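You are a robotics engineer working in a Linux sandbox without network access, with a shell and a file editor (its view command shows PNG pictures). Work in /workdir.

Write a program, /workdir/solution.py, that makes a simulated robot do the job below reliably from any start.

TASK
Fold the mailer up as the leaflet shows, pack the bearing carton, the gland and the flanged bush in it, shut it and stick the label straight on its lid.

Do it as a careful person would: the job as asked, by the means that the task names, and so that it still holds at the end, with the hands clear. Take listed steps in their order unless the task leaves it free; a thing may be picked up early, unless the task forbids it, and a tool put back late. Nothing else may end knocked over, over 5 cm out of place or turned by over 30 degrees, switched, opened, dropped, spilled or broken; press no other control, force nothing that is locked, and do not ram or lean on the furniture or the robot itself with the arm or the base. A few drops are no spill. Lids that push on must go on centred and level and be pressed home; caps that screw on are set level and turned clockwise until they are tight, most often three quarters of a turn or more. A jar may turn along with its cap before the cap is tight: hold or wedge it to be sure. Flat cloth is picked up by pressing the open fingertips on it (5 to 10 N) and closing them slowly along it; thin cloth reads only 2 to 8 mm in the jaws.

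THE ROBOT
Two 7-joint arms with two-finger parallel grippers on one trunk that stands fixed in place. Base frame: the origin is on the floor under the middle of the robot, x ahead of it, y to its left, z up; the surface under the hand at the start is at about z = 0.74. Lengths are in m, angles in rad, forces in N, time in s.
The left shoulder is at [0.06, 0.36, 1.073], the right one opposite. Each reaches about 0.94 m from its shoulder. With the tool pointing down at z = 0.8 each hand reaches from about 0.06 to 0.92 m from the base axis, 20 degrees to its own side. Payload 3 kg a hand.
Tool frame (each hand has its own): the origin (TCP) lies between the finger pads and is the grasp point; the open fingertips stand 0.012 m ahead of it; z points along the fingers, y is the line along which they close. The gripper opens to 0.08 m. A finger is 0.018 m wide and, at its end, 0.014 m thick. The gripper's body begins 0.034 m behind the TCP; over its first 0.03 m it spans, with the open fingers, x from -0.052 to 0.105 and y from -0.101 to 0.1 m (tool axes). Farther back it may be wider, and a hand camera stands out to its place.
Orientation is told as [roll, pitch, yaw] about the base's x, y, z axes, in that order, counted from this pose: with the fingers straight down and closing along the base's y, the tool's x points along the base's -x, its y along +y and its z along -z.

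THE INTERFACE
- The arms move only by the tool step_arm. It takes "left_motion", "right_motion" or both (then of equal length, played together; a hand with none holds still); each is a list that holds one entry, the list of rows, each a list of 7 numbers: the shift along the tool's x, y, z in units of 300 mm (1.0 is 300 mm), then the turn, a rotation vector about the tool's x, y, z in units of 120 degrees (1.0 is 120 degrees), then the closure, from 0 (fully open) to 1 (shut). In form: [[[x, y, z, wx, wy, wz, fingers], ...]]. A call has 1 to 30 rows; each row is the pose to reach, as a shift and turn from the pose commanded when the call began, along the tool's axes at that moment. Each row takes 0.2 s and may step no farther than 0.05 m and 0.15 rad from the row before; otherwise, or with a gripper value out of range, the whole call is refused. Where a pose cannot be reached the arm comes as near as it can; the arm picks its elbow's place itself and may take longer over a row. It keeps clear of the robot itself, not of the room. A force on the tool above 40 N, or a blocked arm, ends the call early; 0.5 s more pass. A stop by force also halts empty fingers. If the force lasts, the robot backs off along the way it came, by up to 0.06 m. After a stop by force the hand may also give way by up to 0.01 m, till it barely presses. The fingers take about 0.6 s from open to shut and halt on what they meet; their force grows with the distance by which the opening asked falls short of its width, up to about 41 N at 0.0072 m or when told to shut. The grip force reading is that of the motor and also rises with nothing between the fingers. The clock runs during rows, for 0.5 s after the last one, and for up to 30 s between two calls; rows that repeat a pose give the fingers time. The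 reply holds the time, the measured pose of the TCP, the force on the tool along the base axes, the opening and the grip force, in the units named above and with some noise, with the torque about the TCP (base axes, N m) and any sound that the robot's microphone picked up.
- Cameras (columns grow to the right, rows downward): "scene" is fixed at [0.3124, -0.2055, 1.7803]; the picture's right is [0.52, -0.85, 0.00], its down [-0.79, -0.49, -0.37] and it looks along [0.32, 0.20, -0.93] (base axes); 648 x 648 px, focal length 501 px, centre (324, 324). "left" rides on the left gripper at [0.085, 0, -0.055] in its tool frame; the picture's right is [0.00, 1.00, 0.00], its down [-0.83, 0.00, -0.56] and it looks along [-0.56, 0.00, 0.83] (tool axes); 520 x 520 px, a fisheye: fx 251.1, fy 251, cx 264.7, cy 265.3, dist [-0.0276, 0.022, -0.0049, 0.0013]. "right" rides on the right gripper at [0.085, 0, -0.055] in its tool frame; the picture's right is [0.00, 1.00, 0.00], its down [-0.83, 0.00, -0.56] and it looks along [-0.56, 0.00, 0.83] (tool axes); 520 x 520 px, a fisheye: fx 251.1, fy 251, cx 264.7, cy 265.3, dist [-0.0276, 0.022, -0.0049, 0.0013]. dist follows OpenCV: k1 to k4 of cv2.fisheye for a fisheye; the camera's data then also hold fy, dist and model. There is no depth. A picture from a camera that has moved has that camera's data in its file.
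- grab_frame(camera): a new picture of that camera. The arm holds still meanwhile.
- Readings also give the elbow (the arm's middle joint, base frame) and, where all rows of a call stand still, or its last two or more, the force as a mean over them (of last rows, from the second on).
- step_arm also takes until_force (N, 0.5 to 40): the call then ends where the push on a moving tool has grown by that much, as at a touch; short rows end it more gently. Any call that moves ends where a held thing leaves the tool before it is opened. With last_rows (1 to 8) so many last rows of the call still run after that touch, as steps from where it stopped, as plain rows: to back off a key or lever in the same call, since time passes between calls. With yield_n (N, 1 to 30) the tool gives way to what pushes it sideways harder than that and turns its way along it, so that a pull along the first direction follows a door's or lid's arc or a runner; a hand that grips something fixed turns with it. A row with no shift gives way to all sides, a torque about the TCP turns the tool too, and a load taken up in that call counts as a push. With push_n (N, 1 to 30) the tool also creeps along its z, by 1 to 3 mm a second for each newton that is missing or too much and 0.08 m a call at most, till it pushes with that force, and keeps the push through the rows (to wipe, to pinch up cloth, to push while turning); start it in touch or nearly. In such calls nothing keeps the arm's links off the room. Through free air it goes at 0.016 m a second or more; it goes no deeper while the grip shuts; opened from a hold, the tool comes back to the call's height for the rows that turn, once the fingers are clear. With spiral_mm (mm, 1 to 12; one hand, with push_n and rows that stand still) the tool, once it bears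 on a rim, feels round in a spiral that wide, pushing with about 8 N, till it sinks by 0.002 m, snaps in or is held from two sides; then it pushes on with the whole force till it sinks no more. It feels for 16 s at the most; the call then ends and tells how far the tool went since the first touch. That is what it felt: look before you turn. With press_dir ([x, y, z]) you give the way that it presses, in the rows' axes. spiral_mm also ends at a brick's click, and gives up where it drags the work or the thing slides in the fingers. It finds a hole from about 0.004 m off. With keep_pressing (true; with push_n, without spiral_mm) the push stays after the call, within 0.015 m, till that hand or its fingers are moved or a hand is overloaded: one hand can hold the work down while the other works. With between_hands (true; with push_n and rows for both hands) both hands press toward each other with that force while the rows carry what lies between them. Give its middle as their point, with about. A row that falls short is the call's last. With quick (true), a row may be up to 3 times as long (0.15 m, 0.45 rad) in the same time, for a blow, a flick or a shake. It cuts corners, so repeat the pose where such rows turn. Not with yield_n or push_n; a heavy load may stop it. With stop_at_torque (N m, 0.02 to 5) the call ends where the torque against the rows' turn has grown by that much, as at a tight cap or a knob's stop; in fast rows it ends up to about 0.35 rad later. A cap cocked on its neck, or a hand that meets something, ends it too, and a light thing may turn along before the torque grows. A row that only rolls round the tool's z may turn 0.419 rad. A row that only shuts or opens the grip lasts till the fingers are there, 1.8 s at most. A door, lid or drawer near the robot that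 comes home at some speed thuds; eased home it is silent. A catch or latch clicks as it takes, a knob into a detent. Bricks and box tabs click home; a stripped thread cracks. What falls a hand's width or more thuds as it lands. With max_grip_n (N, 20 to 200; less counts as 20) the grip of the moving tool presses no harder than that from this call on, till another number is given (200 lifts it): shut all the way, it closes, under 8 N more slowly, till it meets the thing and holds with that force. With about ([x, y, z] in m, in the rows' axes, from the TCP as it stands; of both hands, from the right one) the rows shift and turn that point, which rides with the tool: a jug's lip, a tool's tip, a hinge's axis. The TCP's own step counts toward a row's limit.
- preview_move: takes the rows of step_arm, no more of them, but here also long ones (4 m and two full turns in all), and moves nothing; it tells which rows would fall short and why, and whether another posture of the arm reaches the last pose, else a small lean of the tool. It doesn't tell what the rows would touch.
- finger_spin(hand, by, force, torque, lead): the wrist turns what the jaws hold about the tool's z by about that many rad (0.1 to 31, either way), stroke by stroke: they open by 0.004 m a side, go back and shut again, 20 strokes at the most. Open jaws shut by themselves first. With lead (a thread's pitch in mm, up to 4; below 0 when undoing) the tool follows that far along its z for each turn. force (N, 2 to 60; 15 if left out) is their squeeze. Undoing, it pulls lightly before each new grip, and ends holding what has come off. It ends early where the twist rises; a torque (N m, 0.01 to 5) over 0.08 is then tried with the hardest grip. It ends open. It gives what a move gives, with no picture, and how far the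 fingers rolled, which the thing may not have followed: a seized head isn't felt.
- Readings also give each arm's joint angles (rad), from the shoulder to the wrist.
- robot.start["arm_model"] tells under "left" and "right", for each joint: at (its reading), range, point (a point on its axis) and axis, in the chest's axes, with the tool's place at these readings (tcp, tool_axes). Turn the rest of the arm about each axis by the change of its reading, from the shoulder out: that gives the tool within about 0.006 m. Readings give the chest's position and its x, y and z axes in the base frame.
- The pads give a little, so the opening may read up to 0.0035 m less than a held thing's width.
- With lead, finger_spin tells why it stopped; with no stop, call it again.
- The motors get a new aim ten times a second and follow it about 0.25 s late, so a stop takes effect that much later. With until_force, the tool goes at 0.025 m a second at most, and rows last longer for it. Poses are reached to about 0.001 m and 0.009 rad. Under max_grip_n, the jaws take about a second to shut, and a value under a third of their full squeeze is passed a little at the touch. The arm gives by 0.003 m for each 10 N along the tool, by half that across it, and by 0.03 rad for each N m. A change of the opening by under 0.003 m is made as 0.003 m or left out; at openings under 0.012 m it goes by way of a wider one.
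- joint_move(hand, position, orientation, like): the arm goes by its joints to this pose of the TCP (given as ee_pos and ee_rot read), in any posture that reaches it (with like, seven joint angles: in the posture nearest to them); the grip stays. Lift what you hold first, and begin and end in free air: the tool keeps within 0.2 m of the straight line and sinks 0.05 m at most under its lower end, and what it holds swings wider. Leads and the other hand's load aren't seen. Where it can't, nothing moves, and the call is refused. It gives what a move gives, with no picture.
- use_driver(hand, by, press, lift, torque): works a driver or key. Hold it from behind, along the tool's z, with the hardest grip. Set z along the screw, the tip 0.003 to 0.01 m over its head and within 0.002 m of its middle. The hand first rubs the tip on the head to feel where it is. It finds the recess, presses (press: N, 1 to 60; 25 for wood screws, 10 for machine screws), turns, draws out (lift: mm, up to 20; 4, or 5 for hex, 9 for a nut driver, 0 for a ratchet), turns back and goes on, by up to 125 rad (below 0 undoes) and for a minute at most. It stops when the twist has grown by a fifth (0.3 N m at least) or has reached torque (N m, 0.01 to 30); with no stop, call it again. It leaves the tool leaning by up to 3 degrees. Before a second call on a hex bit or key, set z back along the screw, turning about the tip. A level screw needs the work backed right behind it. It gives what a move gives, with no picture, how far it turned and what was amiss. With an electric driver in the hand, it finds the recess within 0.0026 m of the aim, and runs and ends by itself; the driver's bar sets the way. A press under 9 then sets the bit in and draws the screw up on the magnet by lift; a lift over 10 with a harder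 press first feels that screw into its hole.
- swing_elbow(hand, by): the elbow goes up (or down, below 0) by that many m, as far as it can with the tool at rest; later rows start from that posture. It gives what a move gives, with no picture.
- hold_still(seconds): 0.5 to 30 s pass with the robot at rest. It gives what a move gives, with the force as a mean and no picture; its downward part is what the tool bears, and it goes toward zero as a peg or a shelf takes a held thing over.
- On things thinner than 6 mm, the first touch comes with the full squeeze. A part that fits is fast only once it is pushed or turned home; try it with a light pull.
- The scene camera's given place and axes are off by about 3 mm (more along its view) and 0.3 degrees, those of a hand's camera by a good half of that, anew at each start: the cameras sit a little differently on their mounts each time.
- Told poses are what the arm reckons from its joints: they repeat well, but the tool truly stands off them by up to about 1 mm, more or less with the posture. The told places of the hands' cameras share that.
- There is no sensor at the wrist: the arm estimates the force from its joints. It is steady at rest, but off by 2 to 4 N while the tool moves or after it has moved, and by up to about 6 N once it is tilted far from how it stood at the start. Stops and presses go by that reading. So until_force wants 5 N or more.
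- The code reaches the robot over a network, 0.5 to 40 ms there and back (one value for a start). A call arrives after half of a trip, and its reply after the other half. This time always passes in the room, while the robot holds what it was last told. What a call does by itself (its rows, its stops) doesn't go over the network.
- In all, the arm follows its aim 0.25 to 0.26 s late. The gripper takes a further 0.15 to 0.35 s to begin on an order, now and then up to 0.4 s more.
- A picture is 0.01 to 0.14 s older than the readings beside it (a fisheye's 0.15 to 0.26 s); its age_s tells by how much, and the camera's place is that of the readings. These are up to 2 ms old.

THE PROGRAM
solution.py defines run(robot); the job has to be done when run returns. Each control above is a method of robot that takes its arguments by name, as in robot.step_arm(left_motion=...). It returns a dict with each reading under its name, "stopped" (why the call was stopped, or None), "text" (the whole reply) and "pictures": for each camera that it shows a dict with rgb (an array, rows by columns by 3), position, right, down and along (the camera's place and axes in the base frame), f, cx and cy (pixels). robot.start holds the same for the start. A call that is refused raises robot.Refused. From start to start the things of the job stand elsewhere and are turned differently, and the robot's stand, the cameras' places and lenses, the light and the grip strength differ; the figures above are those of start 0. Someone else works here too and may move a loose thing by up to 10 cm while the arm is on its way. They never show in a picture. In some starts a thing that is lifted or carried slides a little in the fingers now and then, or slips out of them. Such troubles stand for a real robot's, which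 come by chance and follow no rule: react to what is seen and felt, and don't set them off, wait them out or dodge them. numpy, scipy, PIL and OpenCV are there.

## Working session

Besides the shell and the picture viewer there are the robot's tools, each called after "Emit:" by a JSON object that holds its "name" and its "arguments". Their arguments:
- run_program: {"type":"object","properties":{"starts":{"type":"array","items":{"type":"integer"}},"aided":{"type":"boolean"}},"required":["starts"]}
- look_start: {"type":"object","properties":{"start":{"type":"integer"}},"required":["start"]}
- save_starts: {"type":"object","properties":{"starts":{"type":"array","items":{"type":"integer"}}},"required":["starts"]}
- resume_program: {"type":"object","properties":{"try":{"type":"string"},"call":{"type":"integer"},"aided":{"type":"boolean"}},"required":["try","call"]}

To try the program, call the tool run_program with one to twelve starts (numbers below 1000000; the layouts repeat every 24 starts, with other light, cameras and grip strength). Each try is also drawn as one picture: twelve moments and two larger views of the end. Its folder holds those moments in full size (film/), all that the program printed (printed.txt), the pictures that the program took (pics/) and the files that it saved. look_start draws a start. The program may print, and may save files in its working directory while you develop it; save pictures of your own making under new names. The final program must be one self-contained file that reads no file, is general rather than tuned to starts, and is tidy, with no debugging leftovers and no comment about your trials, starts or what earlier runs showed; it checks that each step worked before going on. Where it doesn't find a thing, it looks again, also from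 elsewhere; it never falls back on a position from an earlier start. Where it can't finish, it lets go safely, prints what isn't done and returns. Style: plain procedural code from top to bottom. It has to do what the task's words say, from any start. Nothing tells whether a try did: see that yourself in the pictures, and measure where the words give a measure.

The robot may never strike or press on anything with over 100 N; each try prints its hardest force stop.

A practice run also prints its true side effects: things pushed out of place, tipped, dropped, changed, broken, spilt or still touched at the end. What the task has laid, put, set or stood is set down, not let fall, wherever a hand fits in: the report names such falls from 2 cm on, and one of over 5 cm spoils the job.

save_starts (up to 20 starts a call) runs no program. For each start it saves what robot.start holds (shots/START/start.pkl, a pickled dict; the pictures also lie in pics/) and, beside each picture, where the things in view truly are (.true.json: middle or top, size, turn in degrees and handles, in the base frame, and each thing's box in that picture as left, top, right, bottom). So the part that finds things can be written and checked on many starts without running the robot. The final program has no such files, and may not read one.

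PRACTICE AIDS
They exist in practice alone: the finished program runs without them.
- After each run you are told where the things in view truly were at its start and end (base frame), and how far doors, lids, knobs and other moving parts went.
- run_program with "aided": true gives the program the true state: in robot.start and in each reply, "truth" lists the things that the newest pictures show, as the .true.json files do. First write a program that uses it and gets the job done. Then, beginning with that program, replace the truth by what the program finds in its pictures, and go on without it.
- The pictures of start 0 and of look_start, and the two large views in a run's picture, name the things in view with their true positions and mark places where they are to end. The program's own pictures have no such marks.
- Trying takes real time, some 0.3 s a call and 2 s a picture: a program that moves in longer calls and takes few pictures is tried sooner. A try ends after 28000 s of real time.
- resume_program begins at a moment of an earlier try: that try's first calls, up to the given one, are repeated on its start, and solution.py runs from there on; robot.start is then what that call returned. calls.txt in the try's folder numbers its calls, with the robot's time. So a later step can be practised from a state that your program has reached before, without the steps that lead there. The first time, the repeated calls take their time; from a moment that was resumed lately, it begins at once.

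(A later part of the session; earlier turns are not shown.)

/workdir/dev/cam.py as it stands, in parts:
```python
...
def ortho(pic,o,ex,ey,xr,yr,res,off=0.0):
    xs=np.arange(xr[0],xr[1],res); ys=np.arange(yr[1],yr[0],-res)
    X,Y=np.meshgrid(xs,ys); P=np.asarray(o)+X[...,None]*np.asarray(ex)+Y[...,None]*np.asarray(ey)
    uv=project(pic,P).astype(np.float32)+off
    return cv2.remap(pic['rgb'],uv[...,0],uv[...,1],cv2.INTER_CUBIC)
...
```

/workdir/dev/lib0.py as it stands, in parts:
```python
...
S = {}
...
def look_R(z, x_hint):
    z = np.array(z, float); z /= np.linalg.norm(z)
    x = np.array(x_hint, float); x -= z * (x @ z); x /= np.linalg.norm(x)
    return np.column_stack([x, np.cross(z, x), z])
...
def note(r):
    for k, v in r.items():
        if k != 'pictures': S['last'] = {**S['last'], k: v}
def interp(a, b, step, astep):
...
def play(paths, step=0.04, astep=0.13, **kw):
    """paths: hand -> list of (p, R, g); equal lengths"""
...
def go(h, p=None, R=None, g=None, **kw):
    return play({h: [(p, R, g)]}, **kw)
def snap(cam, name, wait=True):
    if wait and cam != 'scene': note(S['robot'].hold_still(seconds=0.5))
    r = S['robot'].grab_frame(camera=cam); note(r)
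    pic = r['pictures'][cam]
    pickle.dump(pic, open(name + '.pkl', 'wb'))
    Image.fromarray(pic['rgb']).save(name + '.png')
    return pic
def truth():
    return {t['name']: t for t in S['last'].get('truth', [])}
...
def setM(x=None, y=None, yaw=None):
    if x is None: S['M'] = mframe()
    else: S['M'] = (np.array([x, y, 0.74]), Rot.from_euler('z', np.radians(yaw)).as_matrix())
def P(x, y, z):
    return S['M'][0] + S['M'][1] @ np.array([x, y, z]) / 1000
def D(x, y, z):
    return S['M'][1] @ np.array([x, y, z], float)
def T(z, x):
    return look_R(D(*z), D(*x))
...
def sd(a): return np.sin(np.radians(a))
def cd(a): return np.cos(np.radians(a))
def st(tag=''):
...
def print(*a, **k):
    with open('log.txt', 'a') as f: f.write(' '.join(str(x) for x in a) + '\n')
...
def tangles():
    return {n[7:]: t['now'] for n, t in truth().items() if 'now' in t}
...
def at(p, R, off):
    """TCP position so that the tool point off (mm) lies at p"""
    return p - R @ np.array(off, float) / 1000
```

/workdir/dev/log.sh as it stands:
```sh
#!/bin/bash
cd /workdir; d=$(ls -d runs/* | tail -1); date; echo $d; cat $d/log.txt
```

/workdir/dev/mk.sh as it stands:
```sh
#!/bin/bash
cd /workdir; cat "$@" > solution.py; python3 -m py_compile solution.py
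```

Emit:
{"name": "resume_program", "arguments": {"try": "011_start4", "call": 51, "aided": true}}

```text
start 4: the program ran to its end; ended at 128 s after 22 calls; force stops 1, the hardest at 51 N; side effects: sp box is still touched; sp box front is still touched; picture: runs/021_start4/film.png
truly, at the start (base frame, m): mailer middle [0.451, -0.084, 0.741], turned -91.0 degrees; bearing carton middle [0.571, 0.138, 0.748], turned 106.0 degrees; mailer inside top [0.455, -0.084, 0.743], turned -91.0 degrees; gland middle [0.397, 0.25, 0.748], turned 152.0 degrees; flanged bush middle [0.311, 0.153, 0.749], turned 173.0 degrees; label middle [0.534, -0.365, 0.815], turned -95.0 degrees; mailer right inner wall middle [0.447, -0.286, 0.741], turned to 0.0 degrees (shut 90.0, open 0.0); mailer right wall top middle [0.447, -0.25, 0.741], turned to 0.0 degrees (shut 90.0, open 0.0); label feeder middle [0.576, -0.369, 0.777], turned -95.0 degrees; mailer right outer wall middle [0.448, -0.215, 0.741], turned to -0.0 degrees (shut 90.0, open 0.0); mailer right back ear middle [0.539, -0.207, 0.741], turned to 0.0 degrees (shut 90.0, open 0.0); mailer left lid wing middle [0.636, 0.023, 0.741], turned to 0.0 degrees (shut 90.0, open 0.0); mailer left back ear middle [0.544, 0.036, 0.741], turned to 0.0 degrees (shut 90.0, open 0.0); mailer left inner wall middle [0.456, 0.118, 0.741], turned to 0.0 degrees (shut 90.0, open 0.0); mailer right front ear middle [0.358, -0.203, 0.741], turned to -0.0 degrees (shut 90.0, open 0.0); mailer left wall top middle [0.455, 0.083, 0.741], turned to 0.0 degrees (shut 90.0, open 0.0)
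truly, at the end (base frame, m): mailer middle [0.479, -0.085, 0.742], turned -90.0 degrees; bearing carton middle [0.571, 0.138, 0.748], turned 106.0 degrees; mailer inside top [0.483, -0.085, 0.743], turned -90.0 degrees; gland middle [0.397, 0.25, 0.748], turned 152.0 degrees; flanged bush middle [0.311, 0.153, 0.749], turned 173.0 degrees; label middle [0.535, -0.365, 0.815], turned -96.0 degrees; mailer back wall middle [0.571, -0.086, 0.742], turned to 0.0 degrees (shut 90.0, open 0.0); mailer right front ear middle [0.42, -0.206, 0.773], turned to -0.0 degrees (shut 90.0, open 0.0); mailer front wall middle [0.421, -0.085, 0.774], turned to 91.3 degrees (shut 90.0, open 0.0); mailer left back ear middle [0.57, 0.035, 0.742], turned to 0.4 degrees (shut 90.0, open 0.0); mailer right outer wall middle [0.478, -0.216, 0.742], turned to 0.2 degrees (shut 90.0, open 0.0); mailer left outer wall middle [0.48, 0.046, 0.742], turned to 0.5 degrees (shut 90.0, open 0.0); mailer right wall top middle [0.478, -0.252, 0.742], turned to -0.2 degrees (shut 90.0, open 0.0); mailer left front ear middle [0.422, 0.036, 0.773], turned to -0.0 degrees (shut 90.0, open 0.0); mailer left wall top middle [0.48, 0.082, 0.742], turned to 0.0 degrees (shut 90.0, open 0.0); mailer right back ear middle [0.569, -0.207, 0.742], turned to 0.0 degrees (shut 90.0, open 0.0)
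truly, parts that move: mailer right inner wall turns from 90 (shut) to 0 (open) degrees: 0 at the start, 0 to 0 on the way, 0 at the end; mailer right wall top turns from 90 (shut) to 0 (open) degrees: 0 at the start, -0.4 to 0 on the way, -0.2 at the end; mailer right outer wall turns from 90 (shut) to 0 (open) degrees: -0 at the start, -1.7 to 0.3 on the way, 0.2 at the end; mailer right back ear turns from 90 (shut) to 0 (open) degrees: 0 at the start, 0 to 0 on the way, 0 at the end; mailer left lid wing turns from 90 (shut) to 0 (open) degrees: 0 at the start, 0 to 0 on the way, 0 at the end; mailer left back ear turns from 90 (shut) to 0 (open) degrees: 0 at the start, 0 to 0.4 on the way, 0.4 at the end; mailer left inner wall turns from 90 (shut) to 0 (open) degrees: 0 at the start, 0 to 0 on the way, 0 at the end; mailer right front ear turns from 90 (shut) to 0 (open) degrees: -0 at the start, -0 to -0 on the way, -0 at the end
```

```bash
cd /workdir; dev/log.sh | grep -v '  off' | cut -c1-200
```

```text
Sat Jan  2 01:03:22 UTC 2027
runs/021_start4
start | L [0.1, 169.2, 14.9] F[-1.1, 1.7, 6.5] g80.0 | R [25.1, -94.9, 64.3] F[0.9, 0.2, -0.8] g80.0 | M[0.0, 0.0, -0.0] z16 t9 | bw=4 fw=1 lid=5 
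under | L [0.0, 169.2, 14.9] F[-1.3, 1.8, 7.2] g80.0 | R [25.3, -82.2, 50.0] F[1.7, 1.4, 0.0] g80.0 | M[-0.1, -0.0, -0.1] z14 t8 | bw=4 fw=2 lid=4 row=-1 
aside | L [0.1, 168.9, 14.9] F[-1.6, 0.9, 6.6] g80.0 | R [65.7, -81.1, 50.3] F[-2.0, 0.2, -0.5] g80.0 | M[0.1, -0.3, -0.0] z15 t8 | bw=4 fw=2 lid=4 row=-2 
hold | L [-49.8, 42.8, 19.2] F[-4.1, -6.6, 22.2] g0.0 | R [65.4, -81.1, 49.6] F[1.3, 1.4, -2.3] g80.0 | M[-0.0, -0.5, -0.1] z8 t7 | bw=7 fw=9 low=2 
at 20 | L [-49.9, 43.4, 19.3] F[-3.9, -6.5, 21.7] g0.0 | R [65.1, -77.1, 45.4] F[2.2, 1.1, -1.6] g80.0 | M[0.0, 0.2, 0.0] z9 t7 | bw=7 fw=12 low=2 
RESULT 11.8 10 11.1
at 30 | L [-50.1, 43.7, 20.1] F[-4.3, -5.7, 22.9] g0.0 | R [64.9, -74.6, 54.3] F[0.8, -2.8, -4.3] g80.0 | M[0.1, 0.8, 0.1] z11 t9 | bw=9 fw=15 low=2 
RESULT 14.7 10 10.8
at 50 | L [-49.9, 43.9, 19.7] F[-3.8, -5.3, 22.9] g0.0 | R [64.9, -63.3, 68.8] F[-1.2, -4.9, -5.3] g80.0 | M[0.1, 1.3, -0.0] z11 t9 | bw=9 fw=33 low=2 
RESULT 33.2 10 22.5
at 70 | L [-49.7, 43.8, 18.6] F[-4.1, -4.7, 19.2] g0.0 | R [65.0, -39.2, 65.6] F[0.4, -0.5, -1.9] g80.0 | M[0.2, 0.5, -0.0] z6 t4 | bw=4 fw=68 low=1 
RESULT 67.5 10 32.1
at 90 | L [-49.8, 43.9, 17.5] F[-2.1, -4.1, 17.6] g0.0 | R [65.8, -20.9, 65.9] F[1.9, -6.3, -1.3] g80.0 | M[0.2, 0.1, -0.1] z3 t1 | bw=1 fw=88 low=1 
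RESULT 88.4 20 43.2
at 105 | L [-49.7, 48.2, 17.4] F[0.7, 7.8, 11.8] g0.0 | R [63.9, -17.4, 64.7] F[-0.3, -32.1, 10.4] g80.0 | M[-0.4, 2.5, -0.6] z2 t0 | fw=91 low=1 
RESULT 90.6 35 47.9
STOPPED stopped in row 17 (right hand): the force on the tool passed its limit at 51 N (the readings are from after the stop); the commanded pose is now the measured one
at 120 | L [-50.8, 49.8, 17.7] F[-1.1, -1.5, 3.3] g0.0 | R [63.7, -16.0, 64.3] F[-0.0, -0.3, 0.4] g80.0 | M[-1.6, 3.6, -0.6] z2 t0 | fw=92 
91.3
```

```bash
cd /workdir; tail -14 runs/021_start4/calls.txt | tr '\n' ';'; cat > dev/e3.py <<'E'
def main(robot):
    snap('right','a0'); setM(); st('start')
    RL=T([0.2,-0.2,-1],[-1,0,0])
    play({'left':[(P(-50,45,60),None,1),(P(-70,115,60),RL,1),(P(-70,115,25),RL,1)]})
    go('left',P(-70,115,11),step=0.005); st('hold'); setM()
    XR=65
    def q(y,z,t=25):
        R=T([0,sd(t),-cd(t)],[1,0,0]); return (at(P(XR,y,z),R,[0,40*np.sign((R.T@D(0,-1,0))[1]),12]),R,0)
    def Q(th,r=52): return q(-59-r*cd(th)-1.5*sd(th),1.5+r*sd(th)-1.5*cd(th),25 if th<50 else max(0,75-th))
    cur=20
    for top,wait in ((90,0),(90,0),(90,20),(100,0),(110,0),(120,0),(135,0),(150,0)):
        r=play({'right':[Q(t) for t in range(cur,top+1,5)]},step=0.012); st('at %d'%top)
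        if r['stopped']: break
        if wait: note(robot.hold_still(seconds=wait)); st('waited')
        a0=tangles()['front wall']
        cur=top//2-20
        play({'right':[Q(t) for t in range(top,cur-1,-5)]},step=0.012)
        a1=tangles()['front wall']; note(robot.hold_still(seconds=3))
        print('RESULT',a0,cur,a1,tangles()['front wall'])
    snap('scene','s2')
E
dev/mk.sh dev/lib0.py dev/e3.py
```

```text
60 82.5 s step_arm;61 84.0 s step_arm;62 85.5 s step_arm;63 87.8 s step_arm;64 90.1 s step_arm;65 93.6 s step_arm;66 96.9 s step_arm;67 101.1 s step_arm;68 104.9 s step_arm;69 109.2 s step_arm;70 113.0 s step_arm;71 117.2 s step_arm;72 127.7 s hold_still;73 127.7 s grab_frame;
```

Emit:
{"name": "resume_program", "arguments": {"try": "021_start4", "call": 68, "aided": true}}

```text
start 4: the program ran to its end; ended at 223 s after 30 calls; force stops 0; side effects: sp box back is still touched; sp box lid is still touched; picture: runs/022_start4/film.png
truly, at the start (base frame, m): mailer middle [0.451, -0.084, 0.741], turned -91.0 degrees; bearing carton middle [0.571, 0.138, 0.748], turned 106.0 degrees; mailer inside top [0.455, -0.084, 0.743], turned -91.0 degrees; gland middle [0.397, 0.25, 0.748], turned 152.0 degrees; flanged bush middle [0.311, 0.153, 0.749], turned 173.0 degrees; label middle [0.534, -0.365, 0.815], turned -95.0 degrees; mailer right inner wall middle [0.447, -0.286, 0.741], turned to 0.0 degrees (shut 90.0, open 0.0); mailer right wall top middle [0.447, -0.25, 0.741], turned to 0.0 degrees (shut 90.0, open 0.0); label feeder middle [0.576, -0.369, 0.777], turned -95.0 degrees; mailer right outer wall middle [0.448, -0.215, 0.741], turned to -0.0 degrees (shut 90.0, open 0.0); mailer right back ear middle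 [0.539, -0.207, 0.741], turned to 0.0 degrees (shut 90.0, open 0.0); mailer left lid wing middle [0.636, 0.023, 0.741], turned to 0.0 degrees (shut 90.0, open 0.0); mailer left back ear middle [0.544, 0.036, 0.741], turned to 0.0 degrees (shut 90.0, open 0.0); mailer left inner wall middle [0.456, 0.118, 0.741], turned to 0.0 degrees (shut 90.0, open 0.0); mailer right front ear middle [0.358, -0.203, 0.741], turned to -0.0 degrees (shut 90.0, open 0.0); mailer left wall top middle [0.455, 0.083, 0.741], turned to 0.0 degrees (shut 90.0, open 0.0)
truly, at the end (base frame, m): mailer middle [0.476, -0.087, 0.742], turned -90.0 degrees; bearing carton middle [0.571, 0.138, 0.748], turned 106.0 degrees; mailer inside top [0.48, -0.087, 0.743], turned -90.0 degrees; gland middle [0.397, 0.25, 0.748], turned 152.0 degrees; flanged bush middle [0.311, 0.153, 0.749], turned 173.0 degrees; label middle [0.534, -0.365, 0.815], turned -95.0 degrees; mailer left back ear middle [0.566, 0.034, 0.742], turned to 0.4 degrees (shut 90.0, open 0.0); mailer right front ear middle [0.409, -0.208, 0.772], turned to -1.0 degrees (shut 90.0, open 0.0); mailer back wall middle [0.568, -0.087, 0.741], turned to -0.0 degrees (shut 90.0, open 0.0); mailer front wall middle [0.409, -0.087, 0.773], turned to 75.3 degrees (shut 90.0, open 0.0); mailer left lid wing middle [0.658, 0.024, 0.742], turned to 0.4 degrees (shut 90.0, open 0.0); mailer lid middle [0.658, -0.087, 0.742], turned to 0.2 degrees (shut 90.0, open 0.0); mailer right outer wall middle [0.476, -0.218, 0.742], turned to -0.0 degrees (shut 90.0, open 0.0); mailer left outer wall middle [0.476, 0.044, 0.742], turned to 0.0 degrees (shut 90.0, open 0.0); mailer right wall top middle [0.476, -0.254, 0.742], turned to 0.1 degrees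 (shut 90.0, open 0.0); mailer left wall top middle [0.476, 0.08, 0.742], turned to 0.0 degrees (shut 90.0, open 0.0)
truly, parts that move: mailer right inner wall turns from 90 (shut) to 0 (open) degrees: 0 at the start, -0.2 to 0 on the way, -0.1 at the end; mailer right wall top turns from 90 (shut) to 0 (open) degrees: 0 at the start, -0.4 to 0.1 on the way, 0.1 at the end; mailer right outer wall turns from 90 (shut) to 0 (open) degrees: -0 at the start, -1.7 to 0.3 on the way, -0 at the end; mailer right back ear turns from 90 (shut) to 0 (open) degrees: 0 at the start, 0 to 0 on the way, 0 at the end; mailer left lid wing turns from 90 (shut) to 0 (open) degrees: 0 at the start, 0 to 0.4 on the way, 0.4 at the end; mailer left back ear turns from 90 (shut) to 0 (open) degrees: 0 at the start, 0 to 0.4 on the way, 0.4 at the end; mailer left inner wall turns from 90 (shut) to 0 (open) degrees: 0 at the start, 0 to 0 on the way, 0 at the end; mailer right front ear turns from 90 (shut) to 0 (open) degrees: -0 at the start, -4.9 to -0 on the way, -1 at the end
```

```bash
cd /workdir; dev/log.sh | grep -v '  off' | cut -c1-200
```

```text
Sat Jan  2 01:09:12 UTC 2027
runs/022_start4
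start | L [-50.0, 43.6, 17.4] F[-2.4, -4.3, 17.0] g0.0 | R [65.1, -76.2, 46.2] F[0.6, 4.3, 3.0] g80.0 | M[0.0, 0.0, -0.0] z1 t0 | fw=43 low=1 
hold | L [-70.0, 115.1, 16.0] F[-7.0, -9.3, 28.2] g0.0 | R [65.0, -76.5, 46.4] F[1.3, 2.0, 0.8] g80.0 | M[-0.2, 0.0, -0.0] z2 t0 | fw=43 low=1 
at 90 | L [-69.8, 115.1, 15.9] F[-6.4, -8.2, 28.2] g0.0 | R [64.7, -21.2, 66.6] F[0.8, -3.3, -0.3] g80.0 | M[0.1, 0.3, 0.1] z4 t3 | bw=3 fw=86 low=1 
RESULT 86.4 25 44.8 44.8
at 90 | L [-69.7, 115.2, 15.8] F[-6.1, -8.0, 28.1] g0.0 | R [64.6, -21.2, 66.5] F[0.8, -2.0, 1.6] g80.0 | M[0.1, 0.4, 0.0] z4 t3 | bw=3 fw=86 low=1 
RESULT 86.2 25 45.8 45.8
at 90 | L [-69.6, 115.3, 15.8] F[-6.1, -7.7, 28.0] g0.0 | R [64.5, -21.0, 66.2] F[3.0, -2.3, -0.9] g80.0 | M[0.1, 0.6, -0.0] z5 t3 | bw=3 fw=86 low=1 
waited | L [-69.5, 115.4, 15.8] F[-5.5, -6.8, 27.5] g0.0 | R [64.3, -21.2, 66.1] F[2.6, -1.8, -1.1] g80.0 | M[0.1, 0.6, -0.1] z5 t3 | bw=3 fw=86 low=1 
RESULT 86.0 25 48.5 48.5
at 100 | L [-69.5, 115.5, 15.8] F[-4.8, -7.8, 28.0] g0.0 | R [64.9, -12.8, 65.5] F[1.6, -2.5, -0.1] g80.0 | M[0.3, 0.6, -0.1] z4 t2 | bw=2 fw=96 low=1 
RESULT 96.3 30 50.9 50.9
at 110 | L [-69.4, 115.6, 15.8] F[-4.5, -7.4, 27.3] g0.0 | R [64.7, -4.1, 63.6] F[1.2, -2.8, 2.1] g80.0 | M[0.2, 0.5, -0.1] z3 t2 | bw=2 fw=107 low=1 
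RESULT 107.2 35 55.2 55.2
at 120 | L [-69.2, 115.8, 16.0] F[-4.9, -7.3, 28.1] g0.0 | R [64.6, 4.7, 60.2] F[0.2, -0.7, 0.4] g80.0 | M[0.3, 0.5, -0.1] z3 t1 | bw=1 fw=118 low=1 
RESULT 117.9 40 60.5 60.5
at 135 | L [-69.2, 115.8, 16.0] F[-4.3, -6.8, 27.1] g0.0 | R [64.7, 15.6, 52.3] F[1.2, -3.0, 2.5] g80.0 | M[0.3, 0.5, -0.1] z3 t1 | bw=1 fw=133 
RESULT 133.4 47 68.3 68.3
at 150 | L [-69.1, 115.9, 16.0] F[-5.1, -6.5, 27.9] g0.0 | R [64.6, 20.0, 46.1] F[1.7, -9.3, 9.6] g80.0 | M[0.3, 0.5, -0.1] z2 t0 | fw=140 rfe=-5 
RESULT 140.0 55 75.3 75.3
```

```bash
cd /workdir; tail -2 runs/022_start4/calls.txt | tr '\n' ';'; python3 -c "import mujoco" ; cat > dev/e3.py <<'E'
def main(robot):
    snap('right','a0'); setM(); a=tangles()['front wall']
    def W(x,r,a,lean):
        d=np.array([0,-cd(a),sd(a)]); z=-d*cd(lean)+np.array([sd(lean),0,0])
        return P(*(np.array([x,-59,1.5])+r*d)),T(z,[-1,0,0])
    play({'right':[(P(200,-100,150),T([0,0,-1],[1,0,0]),1)],'left':[(P(-70,115,120),None,0.6)]})
    play({'left':[(*W(-55,110,a,15),0.6),(*W(-55,48,a,15),0.6),(*W(-55,48,a,15),1),(*W(-55,48,a,15),1),(*W(-55,48,a,15),1)]},step=0.02)
    play({'left':[(*W(-55,47,t,15),1) for t in (80,85,90)]}); st('pinched')
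    RR=T([-sd(15),0,-cd(15)],[1,0,0])
    def E(th,r=32):
        n=np.array([sd(th),-cd(th)]); c=np.array([94.9,-59])+r*np.array([cd(th),sd(th)])+n*(1.5+9*abs(n[0])+15*abs(n[1]))
        return at(P(*c,45),RR,[0,0,12]),RR,1
    play({'right':[(P(130,-100,120),RR,1),(P(130,-100,57),RR,1),E(0)]}); snap('right','a1')
    cur=0
    for top in (90,120,140,155,170,180):
        r=play({'right':[E(t) for t in range(cur,top+1,5)]},step=0.012); st('at %d'%top)
        if r['stopped']: break
        a0=tangles()['right front ear']
        cur=top//10*5-25
        play({'right':[E(t) for t in range(top,cur-1,-5)]},step=0.012)
        print('RESULT',a0,cur,tangles()['right front ear'])
    snap('scene','s2')
    go('right',P(200,-60,150))
    for low in (45,20):
        play({'left':[(*W(-55,46,t,15),1) for t in range(90,low-1,-5)]}); st('reverse')
        play({'left':[(*W(-55,47,t,15),1) for t in range(low,66,5)]+[(*W(-55,47,65,15),0.3)]*3}); st('released')
        play({'left':[(*W(-55,47,65,15),1)]*3})
E
dev/mk.sh dev/lib0.py dev/e3.py
```

```text
97 223.3 s hold_still;98 223.3 s grab_frame;
```

Emit:
{"name": "resume_program", "arguments": {"try": "022_start4", "call": 98, "aided": true}}

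```text
start 4: the program ran to its end; ended at 311 s after 28 calls; force stops 3, the hardest at 70 N; side effects: sp box front is still touched; picture: runs/023_start4/film.png
truly, at the start (base frame, m): mailer middle [0.451, -0.084, 0.741], turned -91.0 degrees; bearing carton middle [0.571, 0.138, 0.748], turned 106.0 degrees; mailer inside top [0.455, -0.084, 0.743], turned -91.0 degrees; gland middle [0.397, 0.25, 0.748], turned 152.0 degrees; flanged bush middle [0.311, 0.153, 0.749], turned 173.0 degrees; label middle [0.534, -0.365, 0.815], turned -95.0 degrees; mailer right inner wall middle [0.447, -0.286, 0.741], turned to 0.0 degrees (shut 90.0, open 0.0); mailer right wall top middle [0.447, -0.25, 0.741], turned to 0.0 degrees (shut 90.0, open 0.0); label feeder middle [0.576, -0.369, 0.777], turned -95.0 degrees; mailer right outer wall middle [0.448, -0.215, 0.741], turned to -0.0 degrees (shut 90.0, open 0.0); mailer right back ear middle [0.539, -0.207, 0.741], turned to 0.0 degrees (shut 90.0, open 0.0); mailer left lid wing middle [0.636, 0.023, 0.741], turned to 0.0 degrees (shut 90.0, open 0.0); mailer left back ear middle [0.544, 0.036, 0.741], turned to 0.0 degrees (shut 90.0, open 0.0); mailer left inner wall middle [0.456, 0.118, 0.741], turned to 0.0 degrees (shut 90.0, open 0.0); mailer right front ear middle [0.358, -0.203, 0.741], turned to -0.0 degrees (shut 90.0, open 0.0); mailer left wall top middle [0.455, 0.083, 0.741], turned to 0.0 degrees (shut 90.0, open 0.0)
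truly, at the end (base frame, m): mailer middle [0.477, -0.084, 0.742], turned -90.0 degrees; bearing carton middle [0.571, 0.138, 0.748], turned 106.0 degrees; mailer inside top [0.481, -0.085, 0.743], turned -90.0 degrees; flanged bush middle [0.311, 0.153, 0.749], turned 173.0 degrees; label middle [0.534, -0.365, 0.815], turned -95.0 degrees; mailer front wall middle [0.405, -0.084, 0.771], turned to 64.8 degrees (shut 90.0, open 0.0); mailer left front ear middle [0.405, 0.037, 0.769], turned to -1.0 degrees (shut 90.0, open 0.0); mailer left outer wall middle [0.478, 0.046, 0.742], turned to 0.3 degrees (shut 90.0, open 0.0); mailer left wall top middle [0.478, 0.082, 0.742], turned to -0.0 degrees (shut 90.0, open 0.0); mailer right front ear middle [0.429, -0.177, 0.782], turned to 93.6 degrees (shut 90.0, open 0.0); mailer right inner wall middle [0.477, -0.287, 0.743], turned to -0.1 degrees (shut 90.0, open 0.0); mailer right wall top middle [0.477, -0.251, 0.743], turned to 0.1 degrees (shut 90.0, open 0.0); mailer right outer wall middle [0.477, -0.215, 0.742], turned to 0.1 degrees (shut 90.0, open 0.0); mailer left inner wall middle [0.478, 0.118, 0.742], turned to 0.0 degrees (shut 90.0, open 0.0); mailer back wall middle [0.569, -0.085, 0.742], turned to -0.1 degrees (shut 90.0, open 0.0); mailer left back ear middle [0.568, 0.036, 0.742], turned to 0.4 degrees (shut 90.0, open 0.0)
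truly, parts that move: mailer right inner wall turns from 90 (shut) to 0 (open) degrees: 0 at the start, -0.2 to 0 on the way, -0.1 at the end; mailer right wall top turns from 90 (shut) to 0 (open) degrees: 0 at the start, -0.3 to 0.1 on the way, 0.1 at the end; mailer right outer wall turns from 90 (shut) to 0 (open) degrees: -0 at the start, -0 to 0.3 on the way, 0.1 at the end; mailer right back ear turns from 90 (shut) to 0 (open) degrees: 0 at the start, 0 to 0.1 on the way, 0.1 at the end; mailer left lid wing turns from 90 (shut) to 0 (open) degrees: 0 at the start, 0 to 0.4 on the way, 0.4 at the end; mailer left back ear turns from 90 (shut) to 0 (open) degrees: 0 at the start, 0 to 0.5 on the way, 0.4 at the end; mailer left inner wall turns from 90 (shut) to 0 (open) degrees: 0 at the start, 0 to 0 on the way, 0 at the end; mailer right front ear turns from 90 (shut) to 0 (open) degrees: -0 at the start, -4.9 to 172 on the way, 93.6 at the end
```

```bash
cd /workdir; dev/log.sh | grep -v '  off' | cut -c1-200; python3 -c "import mujoco; print(mujoco.__version__)"; python3 -c "import matplotlib; print('mpl', matplotlib.__version__)"
```

```text
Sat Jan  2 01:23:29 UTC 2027
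runs/023_start4
pinched | L [-55.1, -60.8, 40.8] F[-0.9, -5.4, 8.6] g2.7 | R [199.5, -97.8, 149.8] F[-0.3, 1.3, 0.9] g0.0 | M[-1.3, -2.9, 0.3] z2 t0 | fw=91 lfe=-1 rfe=-1 
at 90 | L [-54.8, -60.2, 40.8] F[-2.4, -5.1, 9.1] g2.7 | R [108.3, -26.5, 56.4] F[2.6, 2.8, -0.4] g0.0 | M[-1.4, -2.0, 0.6] z2 t0 | fw=91 lfe=-1 rfe=89 
RESULT 88.6 20 43.7
at 120 | L [-54.8, -60.2, 40.8] F[-2.5, -5.0, 9.1] g2.7 | R [96.0, -21.8, 56.4] F[4.0, 2.4, 0.1] g0.0 | M[-1.4, -2.0, 0.6] z2 t0 | fw=91 lfe=-1 rfe=116 
RESULT 115.7 35 58.4
at 140 | L [-54.7, -60.2, 40.8] F[-2.9, -4.6, 9.5] g2.7 | R [85.0, -22.8, 56.4] F[4.7, 2.5, -1.5] g0.0 | M[-1.3, -1.9, 0.5] z2 t0 | fw=91 lfe=-1 rfe=135 
RESULT 134.8 45 69.0
at 155 | L [-54.7, -60.2, 40.8] F[-2.8, -4.1, 9.9] g2.7 | R [76.7, -27.0, 56.7] F[2.9, 1.6, 0.0] g0.0 | M[-1.1, -2.1, 0.4] z2 t0 | fw=91 lfe=-1 rfe=149 
RESULT 148.8 50 77.6
at 170 | L [-54.7, -60.2, 40.8] F[-2.0, -3.6, 9.1] g2.7 | R [68.9, -35.2, 56.8] F[4.0, 2.4, -1.1] g0.0 | M[-1.1, -2.1, 0.4] z2 t0 | fw=91 lfe=-1 rfe=165 
RESULT 164.8 60 86.8
at 180 | L [-54.7, -60.6, 40.7] F[-1.5, -4.4, 9.2] g2.7 | R [66.1, -40.8, 56.4] F[3.1, 3.9, -2.0] g0.0 | M[-0.7, -2.8, -0.2] z2 t0 | fw=90 lfe=-1 rfe=172 
RESULT 172.0 65 93.7
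STOPPED stopped in row 10 (left hand): the force on the tool passed its limit at 64 N (the readings are from after the stop); the commanded pose is now the measured one
reverse | L [-53.8, -87.4, 32.6] F[-1.3, -1.8, 3.6] g2.7 | R [199.6, -58.6, 149.8] F[1.2, -2.1, -1.6] g0.0 | M[-0.4, -4.1, 0.3] z2 t0 | fw=52 lfe=-1 rfe=94 
released | L [-54.6, -78.8, 44.5] F[-1.6, -3.5, 2.1] g55.8 | R [199.6, -58.6, 149.7] F[1.9, 0.6, -0.9] g0.0 | M[-2.0, -3.5, 0.1] z2 t0 | fw=64 lfe=-1 rfe=94 
STOPPED stopped in row 14 (left hand): the force on the tool passed its limit at 50 N (the readings are from after the stop); the commanded pose is now the measured one
reverse | L [-55.0, -89.0, 37.8] F[-1.1, -3.1, 0.8] g3.0 | R [199.7, -58.5, 149.7] F[1.4, 2.1, -2.4] g0.0 | M[-1.9, 1.0, -0.3] z2 t0 | fw=49 lfe=-1 rfe=94 
STOPPED stopped in row 3 (left hand): the force on the tool passed its limit at 70 N (the readings are from after the stop); the commanded pose is now the measured one
released | L [-53.5, -93.3, 42.5] F[-1.4, -1.7, 2.5] g3.0 | R [199.8, -58.7, 149.7] F[2.0, 0.6, -0.7] g0.0 | M[0.4, -2.0, -1.1] z7 t1 | fw=45 lfe=-1 rfe=94 
3.10.0Traceback (most recent call last):
  File "<string>", line 1, in <module>
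    import matplotlib; print('mpl', matplotlib.__version__)
    ^^^^^^^^^^^^^^^^^
ModuleNotFoundError: No module named 'matplotlib'
```

```bash
cd /workdir; ls runs | tail -3; cat > dev/e4.py <<'E'
def main(robot):
    setM()
    RL=T([0,0,-1],[0,-1,0]); XR=60
    def pose(y,z,t,roll=0,slide=0):
        R=T([0,sd(t),-cd(t)],[1,0,0]); s=np.sign((R.T@D(0,-1,0))[1])
        zz=R[:,2]*cd(roll)-R[:,0]*sd(roll); R2=look_R(zz,R[:,0])
        return (at(P(XR,y,z),R2,[-7,40*s,12])+R[:,2]*slide/1000,R2,0)
    def hz():
        t=truth()['mailer front wall']; return round((t['handles'][0][2] if 'handles' in t else t['centre'][2])*1000-741.5,1)
    play({'left':[(P(-150,170,160),RL,0),(P(0,170,120),RL,0),(P(0,170,25),RL,0)],'right':[(P(100,-90,160),RL,0),pose(-130,80,2.5),pose(-130,30,2.5)]})
    snap('right','a0'); snap('scene','s0')
    play({'right':[pose(-129,8,2.5),pose(-128,-.5,2.5),pose(-126,-.5,2.5)],'left':[(P(0,170,18),RL,0),(P(0,170,11),RL,0),(P(0,170,11),RL,0)]},step=0.008)
    y=lambda h:-123.5+2+0.05*h+h*h/500
    play({'right':[pose(y(0),-.5,2.5)]},step=0.002); st('low')
    play({'right':[pose(y(h),h,2.5) for h in np.arange(3,34,3)]},step=0.01); print('lift',hz())
    play({'right':[pose(y(33),33,2.5,r) for r in range(5,21,5)]}); print('roll',hz())
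    play({'right':[pose(y(33),33,t,20) for t in range(5,41,5)]}); print('tilt',hz())
    play({'right':[pose(y(33),33,40,20*(1-k/5),k*3.5) for k in range(1,6)]}); print('slide',hz()); st()
    if hz()<10: return
    RL=T([0.2,-0.2,-1],[0,1,0])
    play({'left':[(P(0,170,60),None,1),(P(-50,60,60),T([0.2,0,-1],[-1,0,0]),1),(P(-50,25,45),RL,1)]})
    go('left',P(-50,25,12),step=0.006); setM(); st('hold')
    def q(y,z,t=25):
        R=T([0,sd(t),-cd(t)],[1,0,0]); return (at(P(XR+7,y,z),R,[0,40*np.sign((R.T@D(0,-1,0))[1]),12]),R,0)
    def Q(th,r=52): return q(-59-r*cd(th)-1.5*sd(th),1.5+r*sd(th)-1.5*cd(th),40-th*0.3 if th<50 else max(0,75-th))
    cur=20
    for top in (60,90,115):
        r=play({'right':[Q(t) for t in range(cur,top+1,5)]},step=0.012)
        a0=tangles()['front wall']; F=S['M'][1].T@S['last']['right_wrist_force']
        cur=top//10*5-20
        play({'right':[Q(t) for t in range(top,cur-1,-5)]},step=0.012)
        print('RESULT',a0,tangles()['front wall'],F.round(1))
E
cat > dev/log.sh <<'E'
#!/bin/bash
cd /workdir; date; for d in $(ls -d runs/* | tail -${1:-1}); do echo $d; grep -v '  off' $d/log.txt | cut -c1-${2:-210}; done
E
dev/mk.sh dev/lib0.py dev/e4.py
```

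```text
021_start4
022_start4
023_start4
```

Emit:
{"name": "run_program", "arguments": {"starts": [28,52,76], "aided": true}}

```text
start 28: the program ran to its end; ended at 16 s after 11 calls; force stops 0; side effects: sp box lid is still touched; picture: runs/024_start28/film.png
truly, at the start (base frame, m): mailer middle [0.451, -0.084, 0.741], turned -91.0 degrees; bearing carton middle [0.571, 0.138, 0.748], turned 106.0 degrees; mailer inside top [0.455, -0.084, 0.743], turned -91.0 degrees; gland middle [0.397, 0.25, 0.748], turned 152.0 degrees; flanged bush middle [0.311, 0.153, 0.749], turned 173.0 degrees; label middle [0.534, -0.365, 0.815], turned -95.0 degrees; label feeder middle [0.576, -0.369, 0.777], turned -95.0 degrees; mailer right lid wing middle [0.631, -0.199, 0.741], turned to 0.0 degrees (shut 90.0, open 0.0); mailer right back ear middle [0.539, -0.207, 0.741], turned to 0.0 degrees (shut 90.0, open 0.0); mailer right inner wall middle [0.447, -0.286, 0.741], turned to 0.0 degrees (shut 90.0, open 0.0); mailer left inner wall middle [0.456, 0.118, 0.741], turned to 0.0 degrees (shut 90.0, open 0.0); mailer right wall top middle [0.447, -0.25, 0.741], turned to 0.0 degrees (shut 90.0, open 0.0); mailer left wall top middle [0.455, 0.083, 0.741], turned to 0.0 degrees (shut 90.0, open 0.0); mailer right outer wall middle [0.448, -0.215, 0.741], turned to -0.0 degrees (shut 90.0, open 0.0); mailer left outer wall middle [0.454, 0.047, 0.741], turned to -0.0 degrees (shut 90.0, open 0.0); mailer left back ear middle [0.544, 0.036, 0.741], turned to 0.0 degrees (shut 90.0, open 0.0)
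truly, at the end (base frame, m): mailer middle [0.454, -0.085, 0.742], turned -91.0 degrees; bearing carton middle [0.571, 0.138, 0.748], turned 106.0 degrees; mailer inside top [0.458, -0.085, 0.743], turned -91.0 degrees; gland middle [0.397, 0.25, 0.748], turned 152.0 degrees; flanged bush middle [0.311, 0.153, 0.749], turned 173.0 degrees; label middle [0.534, -0.365, 0.815], turned -95.0 degrees; mailer lid middle [0.635, -0.087, 0.741], turned to 0.2 degrees (shut 90.0, open 0.0); mailer right front ear middle [0.362, -0.205, 0.742], turned to -0.0 degrees (shut 90.0, open 0.0); mailer back wall middle [0.545, -0.086, 0.742], turned to -0.3 degrees (shut 90.0, open 0.0); mailer front wall middle [0.362, -0.084, 0.742], turned to 0.8 degrees (shut 90.0, open 0.0); mailer tuck flap middle [0.721, -0.088, 0.742], turned to 0.0 degrees (shut 90.0, open 0.0); mailer right lid wing middle [0.634, -0.198, 0.742], turned to 0.0 degrees (shut 90.0, open 0.0); mailer left lid wing middle [0.637, 0.024, 0.742], turned to 0.0 degrees (shut 90.0, open 0.0); mailer right outer wall middle [0.452, -0.216, 0.742], turned to 0.6 degrees (shut 90.0, open 0.0); mailer right wall top middle [0.452, -0.252, 0.742], turned to -0.0 degrees (shut 90.0, open 0.0); mailer right back ear middle [0.542, -0.207, 0.742], turned to 0.0 degrees (shut 90.0, open 0.0)
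truly, parts that move: mailer right lid wing turns from 90 (shut) to 0 (open) degrees: 0 at the start, 0 to 0 on the way, 0 at the end; mailer right back ear turns from 90 (shut) to 0 (open) degrees: 0 at the start, 0 to 0 on the way, 0 at the end; mailer right inner wall turns from 90 (shut) to 0 (open) degrees: 0 at the start, 0 to 0 on the way, 0 at the end; mailer left inner wall turns from 90 (shut) to 0 (open) degrees: 0 at the start, 0 to 0 on the way, 0 at the end; mailer right wall top turns from 90 (shut) to 0 (open) degrees: 0 at the start, 0 to 0 on the way, -0 at the end; mailer left wall top turns from 90 (shut) to 0 (open) degrees: 0 at the start, 0 to 0 on the way, 0 at the end; mailer right outer wall turns from 90 (shut) to 0 (open) degrees: -0 at the start, -0 to 0.6 on the way, 0.6 at the end; mailer left outer wall turns from 90 (shut) to 0 (open) degrees: -0 at the start, -0 to -0 on the way, -0 at the end

start 52: the program ran to its end; ended at 15 s after 11 calls; force stops 0; side effects: sp box front is still touched; sp box lid is still touched; picture: runs/024_start52/film.png
truly, at the start (base frame, m): mailer middle [0.451, -0.084, 0.741], turned -91.0 degrees; bearing carton middle [0.571, 0.138, 0.748], turned 106.0 degrees; mailer inside top [0.455, -0.084, 0.743], turned -91.0 degrees; gland middle [0.397, 0.25, 0.748], turned 152.0 degrees; flanged bush middle [0.311, 0.153, 0.749], turned 173.0 degrees; label middle [0.534, -0.365, 0.815], turned -95.0 degrees; label feeder middle [0.576, -0.369, 0.777], turned -95.0 degrees; mailer right back ear middle [0.539, -0.207, 0.741], turned to 0.0 degrees (shut 90.0, open 0.0); mailer right inner wall middle [0.447, -0.286, 0.741], turned to 0.0 degrees (shut 90.0, open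 0.0); mailer right wall top middle [0.447, -0.25, 0.741], turned to 0.0 degrees (shut 90.0, open 0.0); mailer right outer wall middle [0.448, -0.215, 0.741], turned to -0.0 degrees (shut 90.0, open 0.0); mailer right lid wing middle [0.631, -0.199, 0.741], turned to 0.0 degrees (shut 90.0, open 0.0); mailer back wall middle [0.543, -0.086, 0.741], turned to -0.0 degrees (shut 90.0, open 0.0); mailer right front ear middle [0.358, -0.203, 0.741], turned to -0.0 degrees (shut 90.0, open 0.0); mailer lid middle [0.633, -0.088, 0.741], turned to -0.0 degrees (shut 90.0, open 0.0); mailer tuck flap middle [0.719, -0.09, 0.741], turned to -0.0 degrees (shut 90.0, open 0.0)
truly, at the end (base frame, m): mailer middle [0.455, -0.084, 0.752], turned -91.0 degrees; bearing carton middle [0.571, 0.138, 0.748], turned 106.0 degrees; mailer inside top [0.459, -0.085, 0.753], turned -91.0 degrees; gland middle [0.397, 0.25, 0.748], turned 152.0 degrees; flanged bush middle [0.311, 0.153, 0.749], turned 173.0 degrees; label middle [0.534, -0.365, 0.815], turned -95.0 degrees; mailer lid middle [0.636, -0.087, 0.741], turned to 3.1 degrees (shut 90.0, open 0.0); mailer right front ear middle [0.363, -0.204, 0.764], turned to 0.0 degrees (shut 90.0, open 0.0); mailer front wall middle [0.364, -0.083, 0.764], turned to 1.1 degrees (shut 90.0, open 0.0); mailer back wall middle [0.546, -0.086, 0.743], turned to 3.9 degrees (shut 90.0, open 0.0); mailer tuck flap middle [0.722, -0.089, 0.742], turned to 0.0 degrees (shut 90.0, open 0.0); mailer right lid wing middle [0.634, -0.199, 0.742], turned to 0.0 degrees (shut 90.0, open 0.0); mailer left lid wing middle [0.638, 0.024, 0.742], turned to 0.0 degrees (shut 90.0, open 0.0); mailer right outer wall middle [0.453, -0.215, 0.752], turned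 to -0.0 degrees (shut 90.0, open 0.0); mailer right wall top middle [0.452, -0.251, 0.752], turned to -0.0 degrees (shut 90.0, open 0.0); mailer right back ear middle [0.543, -0.207, 0.743], turned to 0.0 degrees (shut 90.0, open 0.0)
truly, parts that move: mailer right back ear turns from 90 (shut) to 0 (open) degrees: 0 at the start, 0 to 0 on the way, 0 at the end; mailer right inner wall turns from 90 (shut) to 0 (open) degrees: 0 at the start, 0 to 0 on the way, 0 at the end; mailer right wall top turns from 90 (shut) to 0 (open) degrees: 0 at the start, 0 to 0 on the way, -0 at the end; mailer right outer wall turns from 90 (shut) to 0 (open) degrees: -0 at the start, -0 to -0 on the way, -0 at the end; mailer right lid wing turns from 90 (shut) to 0 (open) degrees: 0 at the start, 0 to 0 on the way, 0 at the end; mailer back wall turns from 90 (shut) to 0 (open) degrees: -0 at the start, -0 to 4.1 on the way, 3.9 at the end; mailer right front ear turns from 90 (shut) to 0 (open) degrees: -0 at the start, -0 to -0 on the way, 0 at the end; mailer lid turns from 90 (shut) to 0 (open) degrees: -0 at the start, -0 to 4.2 on the way, 3.1 at the end

start 76: the program ran to its end; ended at 15 s after 11 calls; force stops 0; side effects: sp box lid is still touched; picture: runs/024_start76/film.png
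truly, at the start (base frame, m): mailer middle [0.451, -0.084, 0.741], turned -91.0 degrees; bearing carton middle [0.571, 0.138, 0.748], turned 106.0 degrees; mailer inside top [0.455, -0.084, 0.743], turned -91.0 degrees; gland middle [0.397, 0.25, 0.748], turned 152.0 degrees; flanged bush middle [0.311, 0.153, 0.749], turned 173.0 degrees; label middle [0.534, -0.365, 0.815], turned -95.0 degrees; mailer right back ear middle [0.539, -0.207, 0.741], turned to 0.0 degrees (shut 90.0, open 0.0); mailer right outer wall middle [0.448, -0.215, 0.741], turned to -0.0 degrees (shut 90.0, open 0.0); mailer right wall top middle [0.447, -0.25, 0.741], turned to 0.0 degrees (shut 90.0, open 0.0); mailer right inner wall middle [0.447, -0.286, 0.741], turned to 0.0 degrees (shut 90.0, open 0.0); mailer back wall middle [0.543, -0.086, 0.741], turned to -0.0 degrees (shut 90.0, open 0.0); mailer right lid wing middle [0.631, -0.199, 0.741], turned to 0.0 degrees (shut 90.0, open 0.0); label feeder middle [0.576, -0.369, 0.777], turned -95.0 degrees; mailer right front ear middle [0.358, -0.203, 0.741], turned to -0.0 degrees (shut 90.0, open 0.0); mailer lid middle [0.633, -0.088, 0.741], turned to -0.0 degrees (shut 90.0, open 0.0); mailer front wall middle [0.36, -0.082, 0.741], turned to 0.0 degrees (shut 90.0, open 0.0)
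truly, at the end (base frame, m): mailer middle [0.453, -0.085, 0.742], turned -91.0 degrees; bearing carton middle [0.571, 0.138, 0.748], turned 106.0 degrees; mailer inside top [0.457, -0.085, 0.743], turned -91.0 degrees; gland middle [0.397, 0.25, 0.748], turned 152.0 degrees; flanged bush middle [0.311, 0.153, 0.749], turned 173.0 degrees; label middle [0.534, -0.365, 0.815], turned -95.0 degrees; mailer lid middle [0.635, -0.088, 0.741], turned to 0.2 degrees (shut 90.0, open 0.0); mailer right front ear middle [0.361, -0.204, 0.742], turned to -0.0 degrees (shut 90.0, open 0.0); mailer back wall middle [0.545, -0.086, 0.742], turned to -0.3 degrees (shut 90.0, open 0.0); mailer front wall middle [0.362, -0.083, 0.742], turned to 0.8 degrees (shut 90.0, open 0.0); mailer tuck flap middle [0.721, -0.089, 0.742], turned to 0.0 degrees (shut 90.0, open 0.0); mailer right lid wing middle [0.633, -0.199, 0.742], turned to 0.0 degrees (shut 90.0, open 0.0); mailer left lid wing middle [0.637, 0.023, 0.742], turned to 0.0 degrees (shut 90.0, open 0.0); mailer right outer wall middle [0.451, -0.216, 0.742], turned to -0.0 degrees (shut 90.0, open 0.0); mailer right wall top middle [0.45, -0.251, 0.742], turned to -0.0 degrees (shut 90.0, open 0.0); mailer right back ear middle [0.541, -0.207, 0.742], turned to 0.0 degrees (shut 90.0, open 0.0)
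truly, parts that move: mailer right back ear turns from 90 (shut) to 0 (open) degrees: 0 at the start, 0 to 0 on the way, 0 at the end; mailer right outer wall turns from 90 (shut) to 0 (open) degrees: -0 at the start, -0 to -0 on the way, -0 at the end; mailer right wall top turns from 90 (shut) to 0 (open) degrees: 0 at the start, 0 to 0 on the way, -0 at the end; mailer right inner wall turns from 90 (shut) to 0 (open) degrees: 0 at the start, 0 to 0 on the way, 0 at the end; mailer back wall turns from 90 (shut) to 0 (open) degrees: -0 at the start, -0.3 to 4.1 on the way, -0.3 at the end; mailer right lid wing turns from 90 (shut) to 0 (open) degrees: 0 at the start, 0 to 0 on the way, 0 at the end; mailer right front ear turns from 90 (shut) to 0 (open) degrees: -0 at the start, -0 to -0 on the way, -0 at the end; mailer lid turns from 90 (shut) to 0 (open) degrees: -0 at the start, -0 to 4 on the way, 0.2 at the end
```

```bash
cd /workdir; dev/log.sh 3
```

```text
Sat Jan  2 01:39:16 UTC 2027
runs/024_start28
low | L [0.4, 170.0, 14.7] F[-2.0, -2.4, 7.3] g79.9 | R [67.4, -84.0, 14.3] F[1.5, -6.3, 3.9] g79.9 | M[0.1, 0.2, 0.0] z2 t0 |  
lift 26.5
roll 21.5
SHORT ['right hand out of reach, approached as far as the arm can: row 4 (row 4: joint 6 at its end (1 is at the shoulder); short by 0.003 m and 0.07 rad)']
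ABORT
runs/024_start52
low | L [0.4, 170.4, 15.0] F[-1.1, -0.3, 7.7] g80.0 | R [66.6, -83.6, 14.0] F[0.4, -2.3, 4.6] g80.0 | M[0.2, 0.5, 0.0] z2 t0 |  
lift 27.5
roll 21.5
SHORT ['right hand out of reach, approached as far as the arm can: row 4 (row 4: joint 6 at its end (1 is at the shoulder); short by 0.003 m and 0.07 rad)']
ABORT
runs/024_start76
low | L [0.6, 170.6, 15.3] F[-2.7, -0.4, 6.6] g80.0 | R [66.8, -83.4, 14.5] F[-0.2, -3.9, 5.8] g80.0 | M[0.2, 0.4, 0.0] z2 t0 |  
lift 26.5
roll 21.5
SHORT ['right hand out of reach, approached as far as the arm can: row 4 (row 4: joint 6 at its end (1 is at the shoulder); short by 0.003 m and 0.07 rad)']
ABORT
```

```bash
cd /workdir; python3 - <<'E'
import json,glob,numpy as np
for s in range(24):
    T={}
    for f in glob.glob(f'shots/{s}/pics/*.true.json'):
        for t in json.load(open(f))['things']: T[t['name']]=t
    o=[]
    for n in T:
        if not n.startswith('mailer ') and n!='label':
            t=T[n]; o.append('%s %d,%d%s'%(n.split()[-1][:4],t['centre'][0]*1000,t['centre'][1]*1000,'/%d'%t['yaw'] if n in('mailer','label feeder') or 'lea' in n else ''))
    print(s,' | '.join(sorted(o,key=lambda a:('mail' not in a,a))))
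E
```

```text
0 mail 538,-5/-115 | bush 621,316 | cart 711,175 | feed 700,-392/-54 | glan 427,275
1 mail 579,-236/-8 | bush 396,71 | cart 450,166 | feed 473,-436/-119 | glan 652,284
2 mail 526,71/-106 | bush 549,328 | cart 702,279 | glan 410,230
3 mail 420,-25/-78 | bush 461,268 | cart 372,286 | glan 671,185
4 mail 451,-84/-91 | bush 311,153 | cart 571,138 | feed 576,-369/-95 | glan 397,250
5 mail 602,-41/98 | bush 480,274 | cart 725,402 | glan 616,238
6 mail 609,-37/-23 | bush 501,258 | cart 514,452 | feed 702,-307/-58 | glan 642,343
7 mail 478,29/-155 | bush 410,200 | cart 515,269 | glan 583,348
8 mail 374,-58/-84 | bush 485,229 | cart 390,258 | glan 360,349
9 mail 340,-46/-76 | bush 483,295 | cart 287,299 | glan 597,372
10 mail 598,52/69 | bush 555,431 | cart 684,399 | glan 498,497
11 mail 630,79/-158 | bush 471,231 | cart 641,389 | feed 793,-355/-115 | glan 740,455
12 mail 598,-88/118 | bush 595,238 | cart 499,232 | glan 769,194
13 mail 656,-30/103 | bush 527,195 | cart 675,232 | feed 625,-421/-125 | glan 362,150
14 mail 391,-40/-118 | bush 355,292 | cart 552,185 | feed 647,-425/-122 | glan 311,123 | leaf 864,21/-85
15 mail 616,-158/-120 | bush 495,246 | cart 627,274 | glan 492,73
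16 mail 585,23/-166 | bush 632,193 | cart 529,240 | glan 585,338
17 mail 562,43/65 | bush 425,409 | cart 637,348 | feed 592,-339/-100 | glan 537,324
18 mail 572,-97/-120 | bush 722,314 | cart 484,208 | feed 691,-403/-114 | glan 696,124
19 mail 470,-128/-120 | bush 646,306 | cart 584,121 | glan 633,205
20 mail 426,38/-83 | bush 533,237 | cart 613,299 | feed 611,-342/-104 | glan 432,329 | leaf 875,-52/-103
21 mail 511,-79/135 | bush 426,223 | cart 694,255 | feed 629,-442/-93 | glan 548,243
22 mail 638,17/151 | bush 793,296 | cart 753,386 | glan 579,360
23 mail 430,-171/-68 | bush 305,226 | cart 467,119 | feed 539,-519/-87 | glan 359,158
```

```bash
cd /workdir; python3 - <<'E'
import sys; sys.path.insert(0,'dev')
from cam import *
from PIL import Image
ims=[]
for s in range(24):
    st=pickle.load(open(f'shots/{s}/start.pkl','rb'))
    pic=st['pictures']['scene']
    xr=(-0.7,0.7); yr=(0.1,1.05)
    im=ortho(pic,[0,0,0.74],[0,-1,0],[1,0,0],xr,yr,0.004)
    for x in (0.2,0.4,0.6,0.8): cv2.line(im,(0,int((1.05-x)/0.004)),(350,int((1.05-x)/0.004)),(0,255,0),1)
    cv2.line(im,(175,0),(175,240),(0,255,0),1)
    cv2.putText(im,str(s),(3,18),0,0.6,(255,255,0),2)
    ims.append(im)
Image.fromarray(np.vstack([np.hstack(ims[i:i+4]) for i in range(0,24,4)])).save('dev/a.png')
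E
```

```text
(no output)
```

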